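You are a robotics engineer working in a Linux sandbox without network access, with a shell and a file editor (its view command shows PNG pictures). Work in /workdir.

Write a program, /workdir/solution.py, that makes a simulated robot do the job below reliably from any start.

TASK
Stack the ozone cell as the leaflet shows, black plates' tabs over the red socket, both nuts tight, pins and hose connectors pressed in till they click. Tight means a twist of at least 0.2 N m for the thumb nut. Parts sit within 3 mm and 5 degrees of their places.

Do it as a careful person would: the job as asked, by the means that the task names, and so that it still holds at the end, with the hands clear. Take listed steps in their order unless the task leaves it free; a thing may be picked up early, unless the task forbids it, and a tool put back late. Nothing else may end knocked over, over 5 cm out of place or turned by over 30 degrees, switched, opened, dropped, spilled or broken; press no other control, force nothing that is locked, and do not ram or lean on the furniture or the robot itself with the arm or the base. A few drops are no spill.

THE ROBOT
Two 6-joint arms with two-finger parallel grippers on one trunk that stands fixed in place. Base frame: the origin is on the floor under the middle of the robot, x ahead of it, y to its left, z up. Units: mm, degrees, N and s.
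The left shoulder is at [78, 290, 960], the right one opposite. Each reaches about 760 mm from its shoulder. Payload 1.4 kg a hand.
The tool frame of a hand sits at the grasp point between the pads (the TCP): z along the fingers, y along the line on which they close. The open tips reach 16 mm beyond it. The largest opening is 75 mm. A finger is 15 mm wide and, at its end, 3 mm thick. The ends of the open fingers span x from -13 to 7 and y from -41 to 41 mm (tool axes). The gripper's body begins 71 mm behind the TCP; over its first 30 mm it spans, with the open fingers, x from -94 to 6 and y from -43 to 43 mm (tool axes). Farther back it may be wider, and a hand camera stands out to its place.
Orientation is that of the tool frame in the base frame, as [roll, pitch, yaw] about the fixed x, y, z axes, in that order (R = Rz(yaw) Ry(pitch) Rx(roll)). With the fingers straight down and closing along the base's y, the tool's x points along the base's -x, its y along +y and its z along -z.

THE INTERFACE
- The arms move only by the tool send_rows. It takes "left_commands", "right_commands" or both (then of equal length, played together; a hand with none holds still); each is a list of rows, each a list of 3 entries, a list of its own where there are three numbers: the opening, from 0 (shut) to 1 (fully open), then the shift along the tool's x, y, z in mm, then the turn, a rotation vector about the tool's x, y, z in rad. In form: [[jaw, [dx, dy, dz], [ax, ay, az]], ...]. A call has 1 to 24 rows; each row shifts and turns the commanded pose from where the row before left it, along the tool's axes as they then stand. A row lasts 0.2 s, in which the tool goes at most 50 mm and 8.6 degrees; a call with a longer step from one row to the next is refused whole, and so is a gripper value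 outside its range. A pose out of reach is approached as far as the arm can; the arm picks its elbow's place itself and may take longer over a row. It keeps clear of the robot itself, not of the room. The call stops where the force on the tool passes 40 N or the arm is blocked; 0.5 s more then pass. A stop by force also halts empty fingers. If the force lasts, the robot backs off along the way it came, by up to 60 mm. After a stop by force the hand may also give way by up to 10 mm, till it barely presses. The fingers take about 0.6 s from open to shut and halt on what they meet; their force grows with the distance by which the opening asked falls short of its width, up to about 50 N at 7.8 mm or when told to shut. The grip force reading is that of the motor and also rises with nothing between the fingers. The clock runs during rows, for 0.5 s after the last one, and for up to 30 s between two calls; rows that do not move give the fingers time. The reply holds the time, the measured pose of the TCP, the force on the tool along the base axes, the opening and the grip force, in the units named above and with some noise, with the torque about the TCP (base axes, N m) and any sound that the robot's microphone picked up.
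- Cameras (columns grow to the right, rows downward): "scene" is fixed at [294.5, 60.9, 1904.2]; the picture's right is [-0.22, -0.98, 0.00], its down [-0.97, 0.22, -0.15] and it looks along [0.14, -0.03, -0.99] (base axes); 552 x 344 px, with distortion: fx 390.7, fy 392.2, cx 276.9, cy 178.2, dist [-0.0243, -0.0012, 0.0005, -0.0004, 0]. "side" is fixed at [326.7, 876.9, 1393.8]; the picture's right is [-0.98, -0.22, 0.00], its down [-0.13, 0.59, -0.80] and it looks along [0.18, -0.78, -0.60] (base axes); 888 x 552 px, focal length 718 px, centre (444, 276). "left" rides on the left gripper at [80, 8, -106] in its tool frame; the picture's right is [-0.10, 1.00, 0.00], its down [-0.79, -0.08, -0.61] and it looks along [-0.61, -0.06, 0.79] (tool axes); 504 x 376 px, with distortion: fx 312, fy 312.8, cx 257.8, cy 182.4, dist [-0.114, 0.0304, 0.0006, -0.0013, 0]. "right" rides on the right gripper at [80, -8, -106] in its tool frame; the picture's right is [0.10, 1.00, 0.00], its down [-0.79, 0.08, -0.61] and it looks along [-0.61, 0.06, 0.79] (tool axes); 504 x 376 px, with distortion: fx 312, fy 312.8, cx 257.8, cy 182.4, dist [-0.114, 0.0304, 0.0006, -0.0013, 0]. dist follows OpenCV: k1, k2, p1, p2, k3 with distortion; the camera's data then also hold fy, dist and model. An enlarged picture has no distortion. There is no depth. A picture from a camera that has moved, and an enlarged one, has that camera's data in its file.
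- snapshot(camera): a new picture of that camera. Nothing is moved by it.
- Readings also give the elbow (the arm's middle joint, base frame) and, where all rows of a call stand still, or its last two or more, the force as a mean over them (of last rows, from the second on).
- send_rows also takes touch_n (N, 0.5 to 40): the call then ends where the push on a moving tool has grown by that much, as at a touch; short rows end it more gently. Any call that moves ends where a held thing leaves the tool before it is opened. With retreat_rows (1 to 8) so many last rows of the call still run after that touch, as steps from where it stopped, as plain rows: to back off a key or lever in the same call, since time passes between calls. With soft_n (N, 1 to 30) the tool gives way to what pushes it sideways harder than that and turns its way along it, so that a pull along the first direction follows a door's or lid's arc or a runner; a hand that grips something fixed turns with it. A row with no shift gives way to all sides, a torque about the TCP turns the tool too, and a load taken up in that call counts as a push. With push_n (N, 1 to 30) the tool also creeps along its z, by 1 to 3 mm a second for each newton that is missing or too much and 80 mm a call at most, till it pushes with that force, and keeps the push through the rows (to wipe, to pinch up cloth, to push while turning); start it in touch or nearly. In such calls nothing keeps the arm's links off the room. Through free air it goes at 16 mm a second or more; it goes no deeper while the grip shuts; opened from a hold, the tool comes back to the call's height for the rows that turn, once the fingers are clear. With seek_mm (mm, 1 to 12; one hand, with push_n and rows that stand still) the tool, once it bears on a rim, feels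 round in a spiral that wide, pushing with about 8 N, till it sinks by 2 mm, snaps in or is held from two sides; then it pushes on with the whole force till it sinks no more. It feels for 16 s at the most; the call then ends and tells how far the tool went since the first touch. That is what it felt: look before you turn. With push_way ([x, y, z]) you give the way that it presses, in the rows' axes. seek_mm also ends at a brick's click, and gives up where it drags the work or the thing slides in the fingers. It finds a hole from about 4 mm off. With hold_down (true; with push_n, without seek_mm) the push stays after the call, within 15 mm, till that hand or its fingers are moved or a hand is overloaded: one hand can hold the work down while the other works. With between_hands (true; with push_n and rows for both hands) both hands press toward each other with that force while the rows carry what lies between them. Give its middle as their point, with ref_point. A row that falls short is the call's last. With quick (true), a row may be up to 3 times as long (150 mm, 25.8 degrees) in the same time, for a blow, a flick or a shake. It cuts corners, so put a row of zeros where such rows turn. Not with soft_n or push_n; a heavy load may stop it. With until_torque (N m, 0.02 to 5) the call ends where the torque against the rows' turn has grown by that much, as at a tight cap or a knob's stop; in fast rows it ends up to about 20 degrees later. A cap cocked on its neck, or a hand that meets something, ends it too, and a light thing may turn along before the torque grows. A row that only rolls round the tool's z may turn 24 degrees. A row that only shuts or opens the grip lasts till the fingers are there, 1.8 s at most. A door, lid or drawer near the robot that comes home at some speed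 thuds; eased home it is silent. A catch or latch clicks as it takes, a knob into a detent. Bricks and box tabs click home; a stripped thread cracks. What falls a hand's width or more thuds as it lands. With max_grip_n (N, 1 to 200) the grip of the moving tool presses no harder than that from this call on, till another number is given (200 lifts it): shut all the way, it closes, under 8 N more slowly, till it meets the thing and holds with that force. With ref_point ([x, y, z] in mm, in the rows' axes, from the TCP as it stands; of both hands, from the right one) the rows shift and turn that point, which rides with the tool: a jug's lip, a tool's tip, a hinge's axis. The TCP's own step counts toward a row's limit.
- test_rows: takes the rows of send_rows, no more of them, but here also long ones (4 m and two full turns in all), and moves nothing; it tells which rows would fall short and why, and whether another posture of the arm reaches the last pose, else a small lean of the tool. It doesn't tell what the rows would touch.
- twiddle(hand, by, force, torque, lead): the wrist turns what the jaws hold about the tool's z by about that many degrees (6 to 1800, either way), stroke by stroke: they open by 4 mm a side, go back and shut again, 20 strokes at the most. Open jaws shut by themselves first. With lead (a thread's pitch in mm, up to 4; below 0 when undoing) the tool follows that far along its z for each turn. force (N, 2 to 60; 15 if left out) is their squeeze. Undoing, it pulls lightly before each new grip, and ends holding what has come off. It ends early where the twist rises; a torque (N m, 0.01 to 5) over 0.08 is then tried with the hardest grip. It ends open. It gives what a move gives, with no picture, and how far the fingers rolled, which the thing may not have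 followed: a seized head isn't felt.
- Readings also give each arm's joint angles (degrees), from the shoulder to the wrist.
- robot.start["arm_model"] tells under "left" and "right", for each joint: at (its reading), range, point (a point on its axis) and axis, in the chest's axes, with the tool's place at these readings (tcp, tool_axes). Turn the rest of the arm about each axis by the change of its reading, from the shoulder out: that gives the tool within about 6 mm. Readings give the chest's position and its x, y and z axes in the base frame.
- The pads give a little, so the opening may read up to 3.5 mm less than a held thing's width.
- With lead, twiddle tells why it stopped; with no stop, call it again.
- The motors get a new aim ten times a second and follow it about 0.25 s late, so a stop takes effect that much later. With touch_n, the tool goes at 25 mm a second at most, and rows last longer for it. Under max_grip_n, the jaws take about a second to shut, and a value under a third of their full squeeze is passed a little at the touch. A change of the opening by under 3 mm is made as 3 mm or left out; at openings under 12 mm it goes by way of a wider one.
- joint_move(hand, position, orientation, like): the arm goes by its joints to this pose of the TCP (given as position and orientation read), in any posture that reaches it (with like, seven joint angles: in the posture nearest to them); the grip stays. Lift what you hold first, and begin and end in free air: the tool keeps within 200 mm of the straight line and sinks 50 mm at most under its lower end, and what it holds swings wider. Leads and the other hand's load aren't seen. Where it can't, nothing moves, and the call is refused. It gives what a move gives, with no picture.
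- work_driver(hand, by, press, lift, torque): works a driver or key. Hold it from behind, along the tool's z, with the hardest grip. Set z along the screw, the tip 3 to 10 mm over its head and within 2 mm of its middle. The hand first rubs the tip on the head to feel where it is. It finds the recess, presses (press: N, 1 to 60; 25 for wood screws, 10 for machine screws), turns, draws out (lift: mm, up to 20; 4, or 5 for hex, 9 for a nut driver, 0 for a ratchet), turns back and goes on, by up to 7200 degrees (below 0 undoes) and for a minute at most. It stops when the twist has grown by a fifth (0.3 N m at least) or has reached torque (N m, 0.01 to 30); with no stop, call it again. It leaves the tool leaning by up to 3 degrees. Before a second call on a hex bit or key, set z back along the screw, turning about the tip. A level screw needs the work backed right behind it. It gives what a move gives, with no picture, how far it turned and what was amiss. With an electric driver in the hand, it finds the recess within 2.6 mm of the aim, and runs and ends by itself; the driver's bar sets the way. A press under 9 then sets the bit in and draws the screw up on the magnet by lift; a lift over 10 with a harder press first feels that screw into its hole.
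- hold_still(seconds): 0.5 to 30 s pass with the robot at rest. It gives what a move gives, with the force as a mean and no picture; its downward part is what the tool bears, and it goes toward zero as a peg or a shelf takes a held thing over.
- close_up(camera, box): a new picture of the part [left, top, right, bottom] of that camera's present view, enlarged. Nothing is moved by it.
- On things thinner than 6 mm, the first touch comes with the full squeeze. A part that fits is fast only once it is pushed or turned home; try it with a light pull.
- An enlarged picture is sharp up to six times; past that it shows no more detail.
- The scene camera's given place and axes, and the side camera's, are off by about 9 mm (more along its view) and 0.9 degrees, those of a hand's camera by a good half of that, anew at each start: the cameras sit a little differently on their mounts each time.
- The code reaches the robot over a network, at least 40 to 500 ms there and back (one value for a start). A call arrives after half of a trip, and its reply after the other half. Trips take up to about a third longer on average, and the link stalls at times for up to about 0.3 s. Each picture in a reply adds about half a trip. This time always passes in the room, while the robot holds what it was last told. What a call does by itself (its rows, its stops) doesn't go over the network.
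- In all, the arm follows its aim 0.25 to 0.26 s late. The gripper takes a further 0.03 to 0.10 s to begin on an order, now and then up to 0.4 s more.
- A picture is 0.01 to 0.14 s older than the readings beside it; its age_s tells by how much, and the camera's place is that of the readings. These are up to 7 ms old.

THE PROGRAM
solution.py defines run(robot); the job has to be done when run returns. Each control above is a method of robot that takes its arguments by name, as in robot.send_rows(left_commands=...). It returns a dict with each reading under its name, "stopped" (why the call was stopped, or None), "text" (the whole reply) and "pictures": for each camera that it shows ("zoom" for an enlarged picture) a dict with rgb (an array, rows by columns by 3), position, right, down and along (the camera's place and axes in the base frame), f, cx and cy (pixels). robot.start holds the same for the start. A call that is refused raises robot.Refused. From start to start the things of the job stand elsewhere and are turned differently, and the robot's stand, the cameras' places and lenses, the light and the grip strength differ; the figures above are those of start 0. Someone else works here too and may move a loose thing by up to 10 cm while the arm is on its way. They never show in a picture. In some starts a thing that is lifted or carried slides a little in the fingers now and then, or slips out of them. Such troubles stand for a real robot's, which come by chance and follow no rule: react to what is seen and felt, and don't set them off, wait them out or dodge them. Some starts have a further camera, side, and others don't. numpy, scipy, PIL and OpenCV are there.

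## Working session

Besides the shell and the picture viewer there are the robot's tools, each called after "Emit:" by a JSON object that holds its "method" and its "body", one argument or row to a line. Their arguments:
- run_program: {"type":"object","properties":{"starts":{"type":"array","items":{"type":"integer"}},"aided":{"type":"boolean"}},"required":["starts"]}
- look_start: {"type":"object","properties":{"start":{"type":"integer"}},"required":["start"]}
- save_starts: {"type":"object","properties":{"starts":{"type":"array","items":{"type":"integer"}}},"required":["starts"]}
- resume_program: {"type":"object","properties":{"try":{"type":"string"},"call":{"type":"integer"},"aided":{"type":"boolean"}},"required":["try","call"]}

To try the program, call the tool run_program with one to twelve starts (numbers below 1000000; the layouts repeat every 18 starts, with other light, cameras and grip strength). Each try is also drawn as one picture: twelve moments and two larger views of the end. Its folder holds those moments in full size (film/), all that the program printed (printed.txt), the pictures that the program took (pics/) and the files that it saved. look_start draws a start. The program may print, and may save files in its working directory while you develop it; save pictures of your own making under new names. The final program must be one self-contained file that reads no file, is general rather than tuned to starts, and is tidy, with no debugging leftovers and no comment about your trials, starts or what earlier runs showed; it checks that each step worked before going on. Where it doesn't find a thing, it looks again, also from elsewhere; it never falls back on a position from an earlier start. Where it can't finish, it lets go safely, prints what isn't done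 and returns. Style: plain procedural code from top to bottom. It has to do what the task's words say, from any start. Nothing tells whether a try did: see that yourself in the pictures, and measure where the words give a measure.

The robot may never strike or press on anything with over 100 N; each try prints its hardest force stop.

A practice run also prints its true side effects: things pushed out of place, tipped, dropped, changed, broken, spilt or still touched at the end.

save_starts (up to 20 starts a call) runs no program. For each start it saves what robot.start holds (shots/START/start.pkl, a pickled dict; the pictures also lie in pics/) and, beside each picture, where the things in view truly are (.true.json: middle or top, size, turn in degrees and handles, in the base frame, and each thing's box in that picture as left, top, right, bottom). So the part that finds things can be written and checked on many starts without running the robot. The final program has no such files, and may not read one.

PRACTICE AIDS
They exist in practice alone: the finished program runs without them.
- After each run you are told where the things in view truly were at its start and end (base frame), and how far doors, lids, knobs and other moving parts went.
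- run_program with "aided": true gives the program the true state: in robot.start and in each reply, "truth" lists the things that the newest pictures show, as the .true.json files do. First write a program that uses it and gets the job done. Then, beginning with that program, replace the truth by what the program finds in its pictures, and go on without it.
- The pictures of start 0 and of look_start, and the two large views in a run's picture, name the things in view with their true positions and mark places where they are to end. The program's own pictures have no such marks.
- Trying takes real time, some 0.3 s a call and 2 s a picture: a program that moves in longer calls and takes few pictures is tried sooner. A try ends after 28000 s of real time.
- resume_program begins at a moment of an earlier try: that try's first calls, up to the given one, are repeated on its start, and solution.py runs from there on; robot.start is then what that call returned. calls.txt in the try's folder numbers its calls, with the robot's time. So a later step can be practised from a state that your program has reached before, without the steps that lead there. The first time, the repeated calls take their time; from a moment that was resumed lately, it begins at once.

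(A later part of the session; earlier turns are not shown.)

```bash
cd /workdir && cat src/40_motion.py; cat dev/debug.py dev/m1.py
```

```text
# ---------------------------------------------------------------- moving the arms

# How far friction keeps a moving joint behind its aim, how far off it can hold a resting one,
# and how stiff the joints are (N mm per rad).
FRICTION = rad([0.18, 0.75, 0.25, 0.22, 0.22, 0.24])
STICTION = rad([0.3, 0.9, 0.75, 0.5, 0.45, 0.4])
STIFFNESS = np.array([80e3, 80e3, 80e3, 10e3, 10e3, 10e3])
# Joints come to rest most evenly when they always make their last motion the same way.
LAST_WAY = np.array([1, 1, 1, -1, 1, 1])
SHOULDER = np.eye(6)[1]


def call(name, **arguments):
    S['reply'] = getattr(S['robot'], name)(**arguments)
    heard = ' '.join(line for line in S['reply']['text'].split('\n') if 'heard' in line)
    S['snapped'] = 'snap' in heard or 'click' in heard or S['snapped'] and 'pop' not in heard
    return S['reply']


def pose_from(position, angles):
    return pose(Rotation.from_euler('xyz', angles, degrees=True).as_matrix(), position)


def reading(hand):
    return pose_from(S['reply'][hand + '_position'], S['reply'][hand + '_orientation'])


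def read_joints(hand):
    q = inverse(hand, reading(hand))
    if np.isnan(q).any():
        a, s = rad(S['reply'][hand + '_joint angles']), SIDE[hand]
        q = np.array([-s * a[0], a[1], a[3], a[4], -s * (a[5] - np.pi / 2), -s * a[6]])
    return q


def offsets(hand):
    """How far the joints truly stand from their readings."""
    x = S['x'][ARM[hand]['slot']:][:12]
    return x[:6] + x[6:]


def shift_of(hand):
    """How far the shoulder truly stands from its given place."""
    return S['x'][ARM[hand]['slot'] + 12:][:3]


def true_pose(hand, q):
    return shifted(forward(hand, q + offsets(hand)), shift_of(hand))


def true_joints(hand, T):
    """The readings at which the tool truly has this pose, or these poses; NaN where out of reach."""
    return inverse(hand, pose(p=-shift_of(hand)) @ T) - offsets(hand)


def tool(hand):
    """Where the tool truly is."""
    return true_pose(hand, read_joints(hand))


def aim(hand):
    """Where the tool is truly meant to be."""
    return true_pose(hand, ARM[hand]['q'])


def joints_for(hand, T):
    q = true_joints(hand, T)
    if not ((q > JOINT_LOW) & (q < JOINT_HIGH)).all():
        raise Trouble('a pose is out of reach')
    return q


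def width(hand):
    return S['reply'][hand + '_grip_width']


def resync(hand):
    ARM[hand].update(q=read_joints(hand), sent=reading(hand), way=np.zeros(6), push=np.zeros(6), adrift=True)


def aim_anew(hand):
    """Rows only add to the robot's aim. Give it a whole one, where the arm stands, to know again just what it is."""
    position = np.round(S['reply'][hand + '_position'] + 4 * UP, 1).tolist()
    angles = np.round(S['reply'][hand + '_orientation'], 1).tolist()
    try:
        call('joint_move', hand=hand, position=position, orientation=angles, like=list(S['reply'][hand + '_joint angles']))
    except S['robot'].Refused:
        dbg('REFUSED aim')
        return
    dbg('aim', hand, twist(inv(pose_from(position, angles)) @ reading(hand)) * [1, 1, 1, 57, 57, 57])
    resync(hand)
    ARM[hand].update(sent=pose_from(position, angles), trim=np.zeros(6), adrift=False)


def rows_to(hand, q):
    """Rows that take the arm on to the joint aim q, making up for sag and friction."""
    arm, rows = ARM[hand], []
    arm['way'] = np.clip(arm['way'] + 4 * (q - arm['q']) / FRICTION, -1, 1)
    arm['q'] = q
    goal = forward(hand, q + arm['trim'] + arm['push'] + FRICTION * arm['way'])
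    whole = twist(inv(arm['sent']) @ goal)
    for left in range(int(max(norm(whole[:3]) / 49, deg(norm(whole[3:])) / 8.4)) + 1, 0, -1):
        # The robot takes rows to 0.1 mm and 0.01 degrees; what is cut off goes into the next row.
        move = twist(inv(arm['sent']) @ goal) / left
        move = np.r_[move[:3].round(1), rad(deg(move[3:]).round(2))]
        rows.append([arm['jaw'], move[:3].tolist(), move[3:].tolist()])
        arm['sent'] = nudged(arm['sent'], move)
    return rows


def play(hand, path, pace=1.0, **options):
    """Send the arm through joint aims, in rows short enough."""
    rows = []
    for q in path:
        last = ARM[hand]['q']
        a, b = forward(hand, last), forward(hand, q)
        n = int(max(norm((b - a)[:3, 3]) / 42, deg(np.abs(q - last).max()) / 7, deg(norm(twist(inv(a) @ b)[3:])) / 7) / pace) + 1
        for k in range(1, n + 1):
            rows += rows_to(hand, last + (q - last) * k / n)
    for i in range(0, len(rows), 24):
        send(hand, rows[i:i + 24], **options)


def send(hand, rows, **options):
    reply = call('send_rows', **{hand + '_commands': rows}, **options)
    stopped = reply['stopped'] or 'short' in reply['text'] and 'it fell short'
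    if stopped:
        resync(hand)
        raise Stopped(f'the {hand} arm was stopped: {stopped}')


def passable(hand, path):
    """Whether the robot finds these joint aims clear of its own body."""
    poses = [ARM[hand]['sent']] + [forward(hand, q) for q in path]
    moves = [twist(inv(a) @ b) for a, b in zip(poses, poses[1:])]
    rows = [[ARM[hand]['jaw'], move[:3].tolist(), move[3:].tolist()] for move in moves]
    return 'short' not in S['robot'].test_rows(**{hand + '_commands': rows})['text']


def jaws(hand, opening, force=200):
    ARM[hand]['jaw'] = float(np.clip(opening / 75, 0, 1))
    send(hand, [[ARM[hand]['jaw'], [0, 0, 0], [0, 0, 0]]], max_grip_n=force)
    return width(hand)


def line(hand, T, step=8.0):
    """Go straight to T in steps of about so many mm, slowing down at the end."""
    A = aim(hand)
    way, turn = (T - A)[:3, 3], rotvec(A[:3, :3].T @ T[:3, :3])
    n = int(max(norm(way) / step, deg(norm(turn)) / 5)) + 1
    speeds = np.r_[np.ones(n), 0.7, 0.45, 0.25, 0.1, 0]
    play(hand, [joints_for(hand, pose(A[:3, :3] @ rotm(turn * s), A[:3, 3] + way * s))
                for s in np.cumsum(speeds) / speeds.sum()])


def retrim(hand, share=1.0, most=rad([0.6, 1.8, 1.8, 1.6, 1.4, 1.0])):
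    """Aim further by what the joints now fall short."""
    arm = ARM[hand]
    arm['trim'] = np.clip(arm['trim'] + share * (arm['q'] - read_joints(hand)), -most, most)


def swung(hand, q, dz):
    """These joints with only the shoulder turned, so that the tool rises by about dz."""
    return q - SHOULDER * dz / reach_to(hand, forward(hand, q)[:3, 3])


def risen(hand, q, dz):
    """These joints with the tool straight higher by dz where the arm reaches that, else swung higher."""
    up = true_joints(hand, raised(true_pose(hand, q), dz))
    return up if (up > JOINT_LOW + rad([3, 3, 8, 3, 3, 3])).all() and (up < JOINT_HIGH - rad(3)).all() else swung(hand, q, dz)


def rise(hand, dz, step=8.0):
    q, n = ARM[hand]['q'], int(dz / step) + 1
    top = risen(hand, q, dz)
    play(hand, [q + (top - q) * min(k / n, 1) for k in range(1, n + 3)])


def landing_miss(hand, T, points):
    """By how much points that ride with the tool would miss their places at T, if only the shoulder went on."""
    q, goal = read_joints(hand), apply(T, points)
    for _ in range(2):
        q = swung(hand, q, (goal - apply(true_pose(hand, q), points))[:, 2].mean())
    return (apply(true_pose(hand, q), points) - goal)[:, :2]


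def hover(hand, T, height, points, tolerance, tries=6):
    """Come to rest so that the shoulder alone, going down by height, takes the tool to T."""
    q = swung(hand, joints_for(hand, T), height)
    back = q - 2 * STICTION * LAST_WAY
    for k in range(tries):
        play(hand, [back] * 3 + [q + (back - q) * (1 - s) ** 2 for s in np.arange(1, 13) / 12] + [q], pace=0.4)
        miss = norm(landing_miss(hand, T, points), axis=1).max()
        if miss < tolerance * (1 + 0.15 * k) and abs((q - read_joints(hand))[1]) < rad(0.5):
            break
        retrim(hand, 0.9 / (1 + 0.6 * k))
    return miss


def sink(hand, depth, step=2.0):
    """Go down by the shoulder alone."""
    q, n = ARM[hand]['q'], int(depth / step) + 1
    play(hand, [swung(hand, q, -depth * min(k / n, 1)) for k in range(1, n + 2)])


def bear_down(hand, q, force, point):
    """Aim the joints beyond q, so that this point of the tool presses down with about this force."""
    arm, rows = ARM[hand], []
    lever = true_pose(hand, q)[:3, :3] @ point
    start, before = arm['q'], arm['push']
    after = -force * carried(jacobian(hand, q + offsets(hand)), lever)[2] / STIFFNESS
    for share in (0.4, 0.8, 1, 1, 1):
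        arm['push'] = before + share * (after - before)
        rows += rows_to(hand, start + share * (q - start))
    send(hand, rows)
import pickle, time, traceback
np.set_printoptions(precision=1,suppress=True,linewidth=200)
D={'calls':0,'n':0,'t0':time.time(),'log':[]}
def draw(pic,items,k=1):
    im=cv2.resize(pic['rgb'][:,:,::-1],None,fx=k,fy=k,interpolation=cv2.INTER_CUBIC)
    for shape,T,col in items:
        P,uv,n=edge_points(pic,shape,T,6)
        for u in (uv+.5)*k-.5: cv2.circle(im,(int(u[0]*16),int(u[1]*16)),8,col,-1,cv2.LINE_AA,4)
    return im
def desc(thing,m):
    if 'hook' in m:
        T=thing['T']@m['hook']; return '%s-drag%d(l%d,o%d)'%(m['hand'][0],norm(m['shift']),deg(np.arccos(-T[2,2])),m['opening'])
    T=thing['T']@m['grip']['G']; U=m['spot']['T']@m['turned']; f=lambda T:'%d/%d'%(round(deg(np.arcsin(-T[2,0]))),round(deg(np.arcsin(T[2,1]))))
    return '%s[w%d %s>%s d%d]%s'%(m['hand'][0],m['grip']['across'],f(T),f(U),m['drop'],'' if m['final'] else '@%d,%d,%d'%tuple(m['spot']['T'][:3,3]))
def fmt(a):
    if isinstance(a,(float,np.floating)): return '%.2f'%a if abs(a)<10 else '%.1f'%a
    if isinstance(a,(tuple,list)): return '('+' '.join(map(fmt,a))+')'
    return ' '.join(str(a).split()).replace('[ ','[')
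def dbg(*a,pic=None,move=None):
    s=' '.join(map(fmt,a))
    if move: s+=' '+desc(*move)
    if pic is not None:
        name='p%03d'%pic.get('no',D['calls']); s+=' <%s>'%name
        d={k:v for k,v in pic.items() if isinstance(k,str) and k not in('gx','gy','screens')}
        d['C']=camera_of(pic)[0]; back=inv(d['C']); items=[]
        for t in THINGS:
            if t['state']=='held': motion_of(t); items.append((t['shape'],back@t['T'],(0,255,255),t['kind']))
            elif t['state'] in('loose','lost') or t['kind'] not in FLAT[:3] or t is S.get('in work'): items.append((t['shape'],back@t['T'],(0,255,0),t['kind']))
        d['things']=[(i[3],i[1]) for i in items]; pic['screens']=[]
        if 'hand' in pic: d['mount']=ARM[pic['hand']]['mount']
        pickle.dump(d,open(name+'.pkl','wb')); cv2.imwrite(name+'.jpg',draw(pic,[i[:3] for i in items],1.5))
    open('log.txt','a').write('%d %s\n'%(D['calls'],s))
_call,_call_camera=call,call_camera
def call(name,**a):
    D['calls']+=1; D['n']+=1
    if D['n']>D.get('limit',1300) or time.time()-D['t0']>D.get('real',5000): raise RuntimeError('limit')
    r=_call(name,**a)
    for h in SIDE:
        if h+'_commands' in a and 'trim' in ARM[h]: D['log'].append((D['calls'],h,ARM[h]['q'].copy(),ARM[h]['trim'].copy(),ARM[h]['way'].copy(),ARM[h]['push'].copy(),read_joints(h),r[h+'_force'],r[h+'_moment'],r[h+'_grip_width'],ARM[h]['held'] is not None))
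    x=[l for l in r['text'].split('\n') if l.strip() and ('short' in l or not l.strip().startswith(('left','right','chest','clock','stops so far')))]
    if name not in('snapshot','close_up') and (x or r['stopped']): dbg('  TEXT',' / '.join(x)[:260])
    return r
def call_camera(name,**a):
    D['calls']+=1; return _call_camera(name,**a)
_photo=photo
def photo(*a,**k):
    p=_photo(*a,**k); p['no']=D['calls']; return p
def checkpoint(name):
    S['reply']=dict(S['reply'],pictures={}); pickle.dump(({k:v for k,v in S.items() if k not in('robot',) and not(isinstance(k,tuple))},ARM,THINGS,D['calls']),open('ck_%s.pkl'%name,'wb')); pickle.dump(D['log'],open('joints.pkl','wb'))
    dbg('CK',name,'clock',S['reply']['clock'],'real %.0f'%(time.time()-D['t0']))
def restore(robot,path):
    s,a,t,D['calls']=pickle.load(open('/workdir/runs/'+path+'.pkl','rb')); S.clear(); S.update(s,robot=robot); S.setdefault('snapped',False); S.setdefault('ease',0); ARM.clear(); ARM.update(a); THINGS[:]=t
    for x in THINGS: x['shape']=SHAPE[x['kind']]; x.setdefault('failed',[])
def side(name,P,half=60,cam='side'):
    sd=S['views'][cam]; u,v=pixels(sd,apply(inv(given_pose(sd)),np.array(P,float)))
    p=call_camera('close_up',camera=cam,box=[int(u-half*1.6),int(v-half),int(u+half*1.6),int(v+half)]); cv2.imwrite(name+'.jpg',p['rgb'][:,:,::-1])
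def opening_moves(robot):
    begin(robot); S['views']={k:{a:b for a,b in v.items() if a!='rgb'} for k,v in robot.start['pictures'].items()}
    survey(); dbg('survey',[t['kind'] for t in THINGS].__len__())
    for h in SIDE: learn_arm(h)
    checkpoint('start')
def guarded(f):
    def run(robot):
        try: f(robot)
        except Exception: dbg('EXC',traceback.format_exc()[-700:]); checkpoint('exc'); print('EXC')
    return run
NAMES={'red pin':'red terminal pin','black pin':'black terminal pin','connector':'hose connector','nut':'thumb nut'}
def where(hand):
    B=base_pose(); T=inv(B)@tool(hand)@ARM[hand]['held']['grip']
    return '%s tilt%s F%s'%(T[:3,3],deg(T[:2,2]),np.array(S['reply'][hand+'_force'])@B[:3,:3])
def true_of(hand,thing=None):
    if not D.get('aided'): return ''
    thing=thing or ARM[hand]['held']; motion_of(thing); p=middle_of(thing['kind'],thing['T'])
    r=S['robot'].snapshot(camera=hand); D['calls']+=1
    c=[(norm(t['centre']-p),np.array(t['centre']),t['tilt']) for t in r.get('truth',[]) if t['name']==NAMES[thing['kind']]]
    if not c: return 'TRUE ?'
    d,c,tilt=min(c,key=lambda c:c[0]); return 'TRUE %s tilt %d err %s'%(c,tilt,p-c)
_passable=passable
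def passable(hand,path):
    D['calls']+=1; ok=_passable(hand,path)
    if not ok: dbg('BODY',hand,deg(path[0]),deg(path[-1]))
    return ok
D["limit"]=1500; D["real"]=3300
_do_step=do_step
def do_step(step):
    if 'views' not in S: S['views']={k:{a:b for a,b in v.items() if a!='rgb'} for k,v in S['robot'].start['pictures'].items()}; checkpoint('start')
    _do_step(step); checkpoint(str(step))
run=guarded(run)
```

```bash
cd /workdir && cat src/55_survey.py
```

```text
# ---------------------------------------------------------------- finding things with the overhead camera

NEEDED = {'base': 1, 'gasket': 5, 'black plate': 2, 'grey plate': 2, 'end plate': 1, 'bush': 2, 'nut': 2,
          'red pin': 1, 'black pin': 1, 'connector': 2}
FURNITURE = {'rack': 2, 'small rack': 1, 'holder': 1}
CELL, CORNER, CELLS = 1.5, np.array([-80.0, -800.0]), (680, 1160)
MAP_Z = 757.0


def level_grid(z, every=1):
    x, y = np.mgrid[:CELLS[0]:every, :CELLS[1]:every] * CELL + CORNER[:, None, None]
    return np.stack([x, y, np.full(x.shape, z)], -1)


def largest_hull(mask, narrowest):
    mask = cv2.morphologyEx(mask.astype(np.uint8), cv2.MORPH_OPEN, np.ones((narrowest, narrowest)))
    _, labels, stats, _ = cv2.connectedComponentsWithStats(mask)
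    largest = (labels == 1 + stats[1:, 4].argmax()).astype(np.uint8)
    return cv2.fillConvexPoly(largest, cv2.convexHull(cv2.findNonZero(largest)), 1) > 0


def mat_colour(colours):
    """The mat is the bluest of the large surfaces ahead of the robot."""
    colours = colours[colours[:, 1] > 0.6 * np.median(colours[:, 1])]
    tint = colours[:, 2] ** 2 / colours[:, 0] / colours[:, 1]
    return np.median(colours[tint > np.percentile(tint, 70)], axis=0)


def like_mat(colour):
    return (np.abs(np.log(colour[..., :2] / colour[..., 2:])) < [0.17, 0.13]).all(-1)


def overhead_tiles():
    """Enlarged overhead pictures that together show the table as far as the arms reach."""
    wide = call_camera('snapshot', camera='scene')
    P = level_grid(TABLE, 6)
    uv = pixels(wide, apply(inv(camera_of(wide)[0]), P))
    colour = sample(cv2.GaussianBlur(wide['rgb'], (0, 0), 1), uv) + 4.0
    near = np.minimum(*[norm(P[..., :2] - shoulder(h)[:2], axis=-1) for h in SIDE]) < 770
    S['mat colour'] = mat_colour(colour[near & (P[..., 0] > 200)])
    colour /= S['mat colour']
    mat = largest_hull(like_mat(colour) & (colour[..., 1] > 0.4), 3)
    U, whole = uv[mat & near], np.array(wide['rgb'].shape[1::-1])
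    low, high = np.maximum(U.min(0) - 5, 0), np.minimum(U.max(0) + 5, whole)
    size = whole * 1.25 * wide['f'] / (wide['position'][2] - TABLE)
    count = np.ceil((high - low - 0.15 * size) / (0.85 * size)).astype(int).clip(1)
    corners = [np.maximum([u, v], 0) for u in np.linspace(low[0], high[0] - size[0], count[0])
               for v in np.linspace(low[1], high[1] - size[1], count[1])]
    return [call_camera('close_up', camera='scene', box=[int(v) for v in np.r_[c, np.minimum(c + size, whole)]])
            for c in corners if ((U > c) & (U < c + size)).all(1).sum() > 30]


def inset(pic, P):
    """Pixels of points in an overhead picture, and how far they lie inside its border."""
    uv = pixels(pic, apply(inv(camera_of(pic)[0]), P))
    return uv, np.minimum(uv, np.array(pic['rgb'].shape[1::-1]) - 1 - uv).min(-1)


def table_map(tiles):
    """The tiles as one picture of the table from straight above, with the mat's colour as one; and where the mat is."""
    P = level_grid(MAP_Z)
    total, weight = np.zeros(P.shape), np.zeros(CELLS)
    for pic in tiles:
        uv, inside = inset(pic, P)
        total += inside.clip(0, 20)[..., None] * sample(pic['rgb'], uv)
        weight += inside.clip(0, 20)
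    image = total / np.maximum(weight, 1e-6)[..., None] + 4
    image /= np.median(image[(weight > 0) & like_mat(image / S['mat colour'])], axis=0)
    mat = largest_hull(like_mat(image) & (weight > 0), 7) & (weight > 0)
    image[~mat] = 1
    return image.astype(np.float32), mat


def cells_of(P):
    """Column and row in the map at which points show."""
    eye = S['eye']
    P = eye + (P - eye) * ((MAP_Z - eye[2]) / (P[..., 2:] - eye[2]))
    return ((P[..., :2] - CORNER) / CELL)[..., ::-1]


def place_of(cell, z):
    P = np.r_[np.array(cell[::-1]) * CELL + CORNER, MAP_Z]
    return S['eye'] + (P - S['eye']) * (z - S['eye'][2]) / (MAP_Z - S['eye'][2])


def colour_at(image, T, points):
    return np.median(sample(image, cells_of(apply(T, points))[None])[0], axis=0)


def paint(mask, T, x0, x1, y0, y1, value=1):
    corners = cells_of(apply(T, [[x0, y0, 0], [x1, y0, 0], [x1, y1, 0], [x0, y1, 0]]))
    cv2.fillConvexPoly(mask, corners.round().astype(np.int32), value)


def strips(image):
    """Places and turns of all outlines as large as a gasket or plate."""
    shade = cv2.GaussianBlur(np.log(image), (0, 0), 0.8)
    gx, gy = (cv2.Sobel(shade, cv2.CV_32F, *d, scale=1 / 8) for d in ((1, 0), (0, 1)))
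    xx, xy, yy = (gx * gx).sum(2), (gx * gy).sum(2), (gy * gy).sum(2)
    best, turn = np.zeros(CELLS, np.float32), np.zeros(CELLS)
    for a in rad(np.arange(0, 180, 3)):
        u, v = np.array([np.sin(a), np.cos(a)]), np.array([np.cos(a), -np.sin(a)])
        across, along = (np.sqrt(np.abs(xx * n[0] ** 2 + 2 * xy * n[0] * n[1] + yy * n[1] ** 2)) for n in (v, u))
        sides = []
        for edge, way, out, half, off in ((across - along, u, v, 72, 26), (along - across, v, u, 24, 75)):
            kernel = np.zeros((101, 101), np.float32)
            cv2.line(kernel, *[tuple(int(c) for c in (50 + k * way * half / CELL).round()) for k in (-1, 1)], 1)
            edge = cv2.dilate(edge.clip(0) / (edge.clip(0) + 0.04), np.ones((2, 2))).astype(np.float32)
            run_of_edge = cv2.filter2D(edge, -1, kernel / kernel.sum())
            sides += [cv2.warpAffine(run_of_edge, np.c_[np.eye(2), k * out * off / CELL - 0.5], CELLS[::-1])
                      for k in (-1, 1)]
        score = np.abs(sides[0] * sides[1]) ** 0.5 * np.abs(sides[2] * sides[3]) ** 0.25
        turn[score > best] = a
        best = np.maximum(best, score)
    found = []
    while len(found) < 25 and best.max() > 0.25:
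        row, column = np.unravel_index(best.argmax(), CELLS)
        found.append(((column, row), turn[row, column]))
        paint(best, pose(rz(turn[row, column]), place_of((column, row), MAP_Z)), -60, 60, -20, 20, 0)
    return found


def kind_of_strip(image, cell, turn):
    """What such an outline is, by its colours, and its pose; None where it is none of the parts."""
    T = pose(rz(turn), place_of(cell, MAP_Z))
    rim = [[x, y, 0] for x in (-66, -50, -24, 0, 24, 50, 66) for y in (-20, 20)]
    body = colour_at(image, T, rim)
    if np.median(np.abs(np.log(sample(image, cells_of(apply(T, rim))[None])[0] / body + 1e-6))) > 0.08:
        return None
    if body[0] > 1.85 * body[1]:
        return 'gasket', T
    if not 1.03 < body[0] / body[2] < 1.65:
        return None
    if all(colour_at(image, T, circle(x, 0, 6, 0, 3)[0]).mean() < 0.78 * body.mean() for x in (-PORT_X, PORT_X)):
        return 'end plate', pose(rz(turn), place_of(cell, TABLE + 12) - UP * 12)
    tab = [[x, y, 0] for x in (80, 85, 90, 104) for y in (-8, 8)]
    unlike = [np.abs(np.log(colour_at(image, T @ pose(rz(k)), tab) / body)).max() for k in (0, np.pi)]
    if min(unlike) < 0.2:
        return 'black plate' if body[1] < 0.75 else 'grey plate', T @ pose(rz(np.pi * np.argmin(unlike)))
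    ways = [pose(rz(turn + k), place_of(cell, TABLE + FEET + BED_Z) - UP * BED_Z) for k in (0, np.pi)]
    sockets = [colour_at(image, B, circle(SOCKET_X, 0, 6.5, SOCKET_Z, 3)[0]) for B in ways]
    redness = [c[0] / c[1] for c in sockets]
    return ('base', ways[int(np.argmax(redness))]) if max(redness) > 1.6 and body[1] > 1.1 else None


def round_about(image, cell, radius):
    return sample(image, cell + circle(0, 0, 1, 0, 0.5)[0][None, :, :2] * radius / CELL)[0]


def stands_out(shade, cell, radius):
    """By how much a round patch exceeds what lies round it, on most sides."""
    return float(np.percentile(round_about(shade, cell, radius - 3) - round_about(shade, cell, radius + 5), 35))


def holes(shade):
    """Middles of all small dark spots."""
    depth = np.min([cv2.warpAffine(shade, np.c_[np.eye(2), heading(a)[:2] * 5.7 / CELL], CELLS[::-1])
                    for a in np.arange(8) * np.pi / 4], axis=0) - shade
    depth[:20] = depth[-20:] = depth[:, :20] = depth[:, -20:] = 0
    return np.argwhere((depth > 0.2) & (depth == cv2.dilate(depth, np.ones((9, 9)))))[:, ::-1]


def blobs(mask, narrowest):
    """Middle, turn, length and breadth (mm) of each patch that is at least so narrow."""
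    disc = cv2.getStructuringElement(cv2.MORPH_ELLIPSE, (int(narrowest / CELL) | 1,) * 2)
    mask = cv2.morphologyEx(mask.astype(np.uint8), cv2.MORPH_OPEN, disc)
    found = []
    for contour in cv2.findContours(mask, cv2.RETR_EXTERNAL, cv2.CHAIN_APPROX_NONE)[0]:
        middle, (a, b), angle = cv2.minAreaRect(contour)
        found.append((middle, rad(90 - angle if a > b else -angle), (max(a, b) + 1) * CELL, (min(a, b) + 1) * CELL))
    return found


def filled(mask, gap):
    disc = cv2.getStructuringElement(cv2.MORPH_ELLIPSE, (int(gap / CELL) | 1,) * 2)
    return cv2.morphologyEx(mask.astype(np.uint8), cv2.MORPH_CLOSE, disc)


def find_large(image, taken):
    """The base, the flat parts, the racks and the pins' holder; marks where they lie."""
    red, green, blue = image.transpose(2, 0, 1)
    wood = ((red > 1.65 * blue) & (red > 1.15 * green)).astype(np.uint8)
    found = []
    for kind, T in filter(None, (kind_of_strip(image, *strip) for strip in strips(image))):
        if all(norm((T - U)[:2, 3]) > 45 for _, U in found):
            found.append((kind, T))
            paint(taken, T, *((-122, 122, -52, 52) if kind == 'base' else (-77, 77, -28, 28)))
            paint(taken, T, 0, 111 if kind in ('black plate', 'grey plate') else 0, -14, 14)
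    plain_wood = wood * (red < 1.8 * green)
    wood[cv2.dilate(taken, np.ones((3, 3))) > 0] = 0
    for i, (kind, T) in enumerate(found):
        if kind in FLAT[:3]:
            beside = np.zeros(CELLS, np.uint8)
            paint(beside, T, -60, 60, -42, 42)
            if (plain_wood * beside).sum() * CELL ** 2 > 350:
                paint(wood, T, -59, 59, -37, 37)
            else:
                found[i] = kind, pose(T[:3, :3], place_of(cells_of(T[:3, 3]), TABLE))
    wood = filled(wood, 13)
    for middle, turn, length, breadth in blobs(wood, 100):
        if 270 < length < 360 and breadth < 150:
            found.append(('rack', pose(rz(turn + np.pi / 2), place_of(middle, MAP_Z) - UP * 17)))
            paint(wood, raised(found[-1][1], 17), -68, 68, -170, 170, 0)
    for middle, turn, length, breadth in blobs(wood, 31):
        if 150 < length < 245 and breadth < 90:
            found.append(('holder', pose(rz(turn), place_of(middle, TABLE + 25) - UP * 25)))
            paint(taken, raised(found[-1][1], 25), -102, 102, -26, 26)
        elif 100 < length < 140 and 50 < breadth < 95:
            found.append(('small rack', pose(rz(turn), place_of(middle, MAP_Z) - UP * 17)))
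    return found


def floor_under(cell, large, rise):
    """Height of what a point rests on that shows in this cell and lies so high over its support."""
    tops = [TABLE]
    for kind, T in large:
        for _, low, high, _ in (s for s in SHAPE[kind] if s[0] == 'box'):
            p = apply(inv(T), place_of(cell, T[2, 3] + high[2] + rise))[:2]
            if (p > low[:2] + 1).all() and (p < high[:2] - 1).all():
                tops.append(T[2, 3] + high[2])
    return max(tops)


def laid(kind, cell, way, large, shown=99):
    """The pose of a lying pin or connector whose middle shows in this cell, as it rests on what is under it.

    Only so much of its length is shown; the rest is hidden under something.
    """
    rods = [s for s in SHAPE[kind] if s[0] == 'rod']
    half = rods[-1][5] / 2
    along = np.arange(1, 2 * half, 2.0)
    radii = [max(s[3] for s in rods if s[4] <= d <= s[5]) for d in along]
    out = np.clip(along - half, 3 - shown / 2, shown / 2 - 3)
    lowest = np.array([r + floor_under(cell + d * way[1::-1] / CELL, large, r) for d, r in zip(out, radii)])
    slopes = np.tan(rad(np.arange(-30, 31)))
    heights = (lowest - np.outer(slopes, along - half)).max(1)
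    axis = unit(way + UP * slopes[heights.argmin()])
    return pose(rz(np.arctan2(way[1], way[0])) @ ry(np.arccos(axis[2])), place_of(cell, heights.min()) - half * axis)


def shaft_of(image, cell):
    """How clearly a pin's shaft runs from a handle that shows in this cell, and the way from its tip to the handle."""
    ways = [heading(a) for a in rad(np.arange(0, 360, 3))]
    lines = np.array([[cell + (np.outer(np.arange(-66, -15, 3), way) + np.cross(UP, way) * aside)[:, 1::-1] / CELL
                       for aside in (0, -6, 6)] for way in ways])
    shade = np.log(sample(image, lines.reshape(len(ways), -1, 2)) + 0.05).reshape(*lines.shape[:3], 3)
    contrast = np.percentile(norm(shade[:, 1:] - shade[:, :1], axis=-1).min(1), 25, axis=1)
    return contrast.max(), ways[contrast.argmax()]


def find_small(image, taken, large):
    """Connectors, pins, nuts and bushes, the likeliest first."""
    red, green, blue = cv2.GaussianBlur(image, (0, 0), 0.7).transpose(2, 0, 1)
    found = []
    bright_blue = filled(blue > 1.6 * red, 5)
    for middle, turn, length, breadth in blobs(bright_blue, 5):
        if 30 < length < 60 and 11 < breadth < 25:
            ways = [laid('connector', middle, heading(a), large, length) for a in (turn, turn + np.pi)]
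            barb = [[0, y, z] for y in np.arange(-9, 9.1) for z in np.arange(34.0, 45)]
            bulk = [sample(bright_blue * 100, cells_of(apply(T, barb))[None]).mean() for T in ways]
            found.append((length / 47, 'connector', ways[int(np.argmax(bulk))]))
    for kind, mask, shade in (('red pin', red > 2.1 * green, np.log(red / green)),
                              ('black pin', (green < 0.7) & (red < 1.7 * blue), -np.log(green))):
        for H in (T for k, T in large if k == 'holder'):
            heads = apply(H, [[x, y, 77] for x in np.arange(-105, 106, 1.5) for y in np.arange(-18, 19, 1.5)])
            scores = [stands_out(shade, c, 8) * mask[int(c[1]), int(c[0])] for c in cells_of(heads)]
            found.append((max(scores), kind, pose(p=heads[np.argmax(scores)] - UP * 71)))
        if things(kind, state='lost'):
            for middle, _, length, breadth in blobs(filled(mask, 5), 9):
                if 17 < length < 34 and 11 < breadth < 23:
                    clarity, way = shaft_of(image, np.array(middle))
                    found.append((clarity, kind, laid(kind, middle - 29 * way[1::-1] / CELL, way, large)))
    for cell in holes(np.log(image.mean(2))):
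        rim, clear = round_about(image, cell, 6.2), like_mat(round_about(image, cell, 19)).mean()
        colour, hole = np.median(rim, axis=0), image[cell[1], cell[0]].mean()
        if taken[cell[1], cell[0]] or clear < 0.35 or np.log(rim / colour).std(0).max() > 0.3:
            continue
        if colour[1] > 1.35 * colour[2] and colour[0] < 1.8 * colour[1]:
            top = place_of(cell, floor_under(cell, large, 16) + 16)
            found.append((stands_out(np.log(green / blue), cell, 13), 'nut', pose(p=top - UP * 16)))
        elif 1.04 < colour[0] / colour[2] < 1.6 and hole < 0.7 * colour.mean():
            top = place_of(cell, floor_under(cell, large, 10) + 10)
            found.append((stands_out(np.log(red / blue / green), cell, 9), 'bush', pose(p=top - UP * 10)))
    return [(kind, T) for score, kind, T in sorted(found, key=lambda f: -f[0]) if score > 0.15]


def outline_on(B, mask):
    """The outline of the largest patch of a mask on the table, in the axes B."""
    corners = cv2.convexHull(cv2.findNonZero(largest_hull(mask, 1).astype(np.uint8)))[:, 0]
    return apply(inv(B), [place_of(cell, TABLE) for cell in corners])


def easel_outline(image, taken, B):
    """Outline of the leaflet's easel in the base's axes: what is large, no mat and behind the base."""
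    behind = np.zeros(CELLS, np.uint8)
    paint(behind, B, -500, 500, -700, -150)
    mask = cv2.morphologyEx(filled(~like_mat(image), 12) * behind * (taken == 0), cv2.MORPH_OPEN, np.ones((31, 31)))
    if not mask.any():
        return np.array([[-250, -200, 0], [250, -200, 0], [250, -500, 0], [-250, -500, 0]])
    return outline_on(B, mask)


def end_for_end(T):
    return T @ pose(rx(np.pi), (0, 0, 47.5))


def middle_of(kind, T):
    return apply(T, [0, 0, {'connector': 23, 'red pin': 41, 'black pin': 41}.get(kind, 0)])


def refined(tiles, kind, T):
    """Fit a find's shape in the tile that shows it best: share of edges, tile, pose in that camera, information."""
    pic = max(tiles, key=lambda tile: inset(tile, middle_of(kind, T))[1])
    back = inv(camera_of(pic)[0])
    if kind not in FLAT + ('base', 'bush', 'nut'):
        return 1.0, pic, back @ T, np.diag(1 / np.square([1.5, 1.5, 1.5, 0.04, 0.04, 0.02]))
    prior = [3, 3, 0.5, 0.005, 0.005, 0.03]
    U, share, _, H = fit(pic, SHAPE[kind], back @ T, prior, spans=(3, 2, 1.5, 1.5))
    return share, pic, U, H + np.diag(0.3 / np.square(prior))


def over_cell(p, bases):
    return any((np.abs(apply(inv(B), p))[:2] < [110, 30]).all() for B in bases)


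def survey(swing=110):
    """Look at the whole table from above; take up what is new, and what is no longer where it was."""
    for hand in SIDE:
        park(hand, swing)
    tiles = overhead_tiles()
    S['eye'] = camera_of(tiles[0])[0][:3, 3]
    (image, mat), taken = table_map(tiles), np.zeros(CELLS, np.uint8)
    found = find_large(image, taken)
    built = [t['T'] for t in things('base')]
    found = [(kind, T) for kind, T in found if not over_cell(T[:3, 3], built)]
    found += find_small(image, taken, found + [(t['kind'], t['T']) for t in things('base', 'rack', 'small rack')])
    rated = sorted([(*refined(tiles, kind, T), T, kind) for kind, T in found], key=lambda r: -r[0])
    for kind, count in dict(NEEDED, **FURNITURE).items():
        known = [t for t in THINGS if t['kind'] == kind and t['state'] in ('loose', 'lost')]
        used, new = [], []
        for share, pic, U, H, T, _ in (r for r in rated if r[-1] == kind):
            p = middle_of(kind, T)
            if share < 0.35 or over_cell(p, built) or any(norm(p - other) < 15 for other in used):
                continue
            used.append(p)
            same = [t for t in known if t['state'] == 'loose' and norm((middle_of(kind, t['T']) - p)[:2]) < 12]
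            if same:
                known = [t for t in known if t is not same[0]]
            else:
                new.append((pic, U, H, T))
        for pic, U, H, T in new[:len(known) + count - len(things(kind))]:
            if len(things(kind)) < count:
                thing = add_thing(kind, T, 1)
            else:
                thing = known.pop(int(np.argmin([norm((t['T'] - T)[:2, 3]) + 500 * (t['state'] != 'lost') for t in known])))
            set_pose(thing, T, 40, 10, np.r_[6, rad([8, 8])] if kind == 'connector' else RESTING)
            thing.update(state='loose', doubtful=kind == 'connector' or 'easel' in S)
            absorb(pic, thing, U, H / 4)
    if things('base') and 'easel' not in S:
        S['easel'] = easel_outline(image, taken, base_pose())
        S['mat'] = outline_on(base_pose(), mat)[:, :2].astype(np.float32)
```

```bash
cd /workdir && grep -n "" runs/045_start76/log.txt | awk -F: '$0 ~ /CK 16/ {f=1} f' | cut -c1-190 | head -70
```

```text
387:1009 CK 16 clock 2278.4 real 2755
388:1009 move connector [273.3 -3. 748. ] r[w16 -35/0>-35/0 d0]@320,23,748
389:1018 look connector (0.58 363 1.62) [272.6 -2.9 748. ] <p1018>
390:1021 down 0.21 [-1.5 -0.5 0.2] (-0.60 -0.70 1.00)
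391:1027 base (base) (0.72 198 3.95) [-0.9 0.1 -0.1 1.9 -2.3 2.6] <p1027>
392:1028 held connector (0.74 0.74) 444 [0.9 0.1 -0.5 0.1 -0.2 -0.1] 14.4
393:1028 near <p1028>
394:1034 move connector [319.4 25.6 748. ] r[w16 45/0>-45/0 d0]
395:1039 look connector (0.57 263 6.35) [325.1 28. 747.8] <p1039>
396:1043 down 0.33 [-1.8 -0.8 0.3] (-0.50 -0.60 1.40)
397:1051 base (end plate base) (0.84 205 0.58) [-0.7 0.2 0.1 2.5 -2.3 2.5] <p1051>
398:1052 held connector (0.47 0.51) 319 [1.3 -0.1 -2.9 -1.5 8.2 -0.7] 14.0
399:1052 near <p1052>
400:1053 over [-20.5 0.6 106. ] tilt[0.7 0.6] F[0.8 -0.3 -0.7] 
401:1058 land 0 0.00 0.00 0.31 [-19.1 -2.1 82.2] tilt[0.2 1.6] F[-1.6 2.6 3.5] 14.0
402:1059 push 3 [-19.6 -2.1 82.6] tilt[-0.1 -0.3] F[-0.3 0.1 1.8]
403:1060 push 6 [-18.9 -1.3 80.9] tilt[-0.1 -0.6] F[2.3 -1. 6.4]
404:1061 push 8 [-19. -1.2 79.7] tilt[-0.1 -0.3] F[1.5 0.3 9.2]
405:1062 push 0 [-20.1 -3.1 82.9] tilt[0.3 0.4] F[-1.7 1.6 0.7]
406:1063 base (end plate base) (0.87 225 0.59) [-0.5 0.1 0. 2.5 -2.3 2.6] <p1063>
407:1064 held connector (0.48 0.49) 306 [0.3 -0.1 -0.5 -0.2 0.3 -0.2] 14.0
408:1064 near <p1064>
409:1064 at [-18.5 -1.1 84. ] tilt[0.5 0.5] F[-1.7 1.6 0.7]
410:1071 land 1 0.00 0.00 0.20 [-18.2 -1.4 82.9] tilt[-0.4 1.4] F[-1. 2.3 5.6] 14.0
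411:1072 push 3 [-17.6 -0.1 83.5] tilt[-0.4 -0.2] F[-0.3 -0.6 2. ]
412:1073 push 6 [-16.9 0.9 81.6] tilt[-0.5 -0.7] F[2.6 -0.4 7. ]
413:1074 push 8 [-17.2 1.1 80.6] tilt[-0.4 -0.5] F[0.1 0.2 9.9]
414:1075 push 0 [-18.3 -1.1 83.9] tilt[0.1 0.4] F[-1.9 1.4 2.1]
415:1075 at [-18.3 -1.1 83.9] tilt[0.1 0.4] F[-1.9 1.4 2.1]
416:1078 land 2 0.00 0.00 0.10 [-19.1 -2. 82.6] tilt[-0.3 1.3] F[0.2 1.8 4.5] 14.0
417:1079 push 3 [-19.2 -1.7 82.9] tilt[-0.4 -0.1] F[-1.9 1.2 2.9]
418:1080 push 6 [-18.4 -0.8 81.6] tilt[-0.3 -0.4] F[0. 0. 6.]
419:1081 push 8 [-18.5 -0.3 80.6] tilt[-0.5 -0.8] F[0.6 1. 8.8]
420:1082 push 0 [-19.7 -2.6 83.6] tilt[-0.2 0.1] F[0.2 0. 3.5]
421:1082 at [-19.7 -2.6 83.6] tilt[-0.2 0.1] F[0.2 0. 3.5]
422:1085 land 3 0.00 0.25 0.17 [-18.2 -0.8 82.6] tilt[0.1 2.2] F[-1.7 0.9 4.8] 14.0
423:1086 push 3 [-17.5 0.1 83.2] tilt[-0. -0.1] F[-0.6 -1. 3.9]
424:1087 push 6 [-17.1 1. 81.7] tilt[-0.2 -0.4] F[-0.1 0.6 6.4]
425:1088 push 8 [-17.7 1.4 80.2] tilt[-0.4 -0.4] F[-2.3 2. 9.2]
426:1089 push 0 [-18.2 -1. 83.9] tilt[-0.2 1. ] F[-0.5 1.1 2.3]
427:1090 base (end plate base) (0.83 224 0.24) [-0.4 0.1 0. 2.6 -2.3 2.6] <p1090>
428:1091 held connector (0.49 0.49) 306 [0.1 -0. -0.2 -0.1 0. -0.1] 14.0
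429:1091 near <p1091>
430:1091 at [-18.2 -0.9 84.3] tilt[-0. 1.1] F[-0.5 1.1 2.3]
431:1092 anew 3 0.17
432:1094 aim right [-3.3 1. 2.6 -0.3 -0.1 -0.2]
433:1098 base (end plate base) (0.93 208 0.82) [-0.7 0.1 0.1 2.5 -2.2 2.6] <p1098>
434:1099 held connector (0.52 0.52) 307 [0.3 -0. -0.5 -0.2 0.1 -0.1] 14.0
435:1099 near <p1099>
436:1104 land 4 0.00 0.00 0.35 [-19. -2.5 83.8] tilt[0.1 2.4] F[0.4 0.3 5.1] 14.0
437:1105 push 3 [-18.9 -2.8 84.1] tilt[-0.2 0.4] F[-0.9 0.1 2. ]
438:1106 push 6 [-18.3 -0.7 82.6] tilt[-0.4 -0.7] F[-0.2 0.2 4.8]
439:1107 push 8 [-18.3 -0.7 81.3] tilt[-0.3 -0.6] F[1.1 -0.1 9.6]
440:1108 push 0 [-19.6 -3. 84.9] tilt[0.1 0.5] F[-0.4 1.2 1.3]
441:1108 at [-19.6 -3. 84.9] tilt[0.1 0.5] F[-0.4 1.2 1.3]
442:1113 land 5 0.00 0.00 0.38 [-18. -1. 83.5] tilt[-0.1 1.3] F[-1.5 1.3 6.3] 14.0
443:1114 push 3 [-16.9 0.5 83.6] tilt[-0.3 0.1] F[-2.5 0.8 2.4]
444:1115 push 6 [-16.3 1.3 82.3] tilt[-0.4 -0.5] F[1.6 -1. 7.5]
445:1116 push 8 [-16.8 1.6 81.1] tilt[-0.4 -0.5] F[0.3 1.5 9.2]
446:1117 push 0 [-17.8 -0.6 84.7] tilt[-0.1 0.4] F[1.3 0.3 3.4]
447:1117 at [-17.8 -0.6 84.7] tilt[-0.1 0.4] F[1.3 0.3 3.4]
448:1125 land 6 0.00 0.25 1.78 [-19.4 -2.6 82.9] tilt[-0.1 1.7] F[-0.9 1.9 6.7] 14.0
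449:1126 push 3 [-19.4 -2.7 83. ] tilt[-0.2 0.2] F[0.5 0.6 5. ]
450:1127 push 6 [-19.1 -2.1 81.9] tilt[-0.1 -0.3] F[0. 1.6 7.7]
451:1128 push 8 [-19.1 -1.7 80.6] tilt[-0.1 -0.5] F[-2.2 1. 10.5]
452:1129 push 0 [-19.9 -3.5 83.8] tilt[0.1 0.5] F[-0.1 1. 4. ]
453:1130 base (end plate base) (0.86 225 0.29) [-0.4 0. 0.1 2.5 -2.2 2.5] <p1130>
454:1131 held connector (0.52 0.52) 301 [0.2 0. -0.2 -0. 0.2 -0. ] 14.0
455:1131 near <p1131>
456:1131 at [-18.2 -1.8 85.1] tilt[0.2 0.7] F[-0.1 1. 4. ]
```

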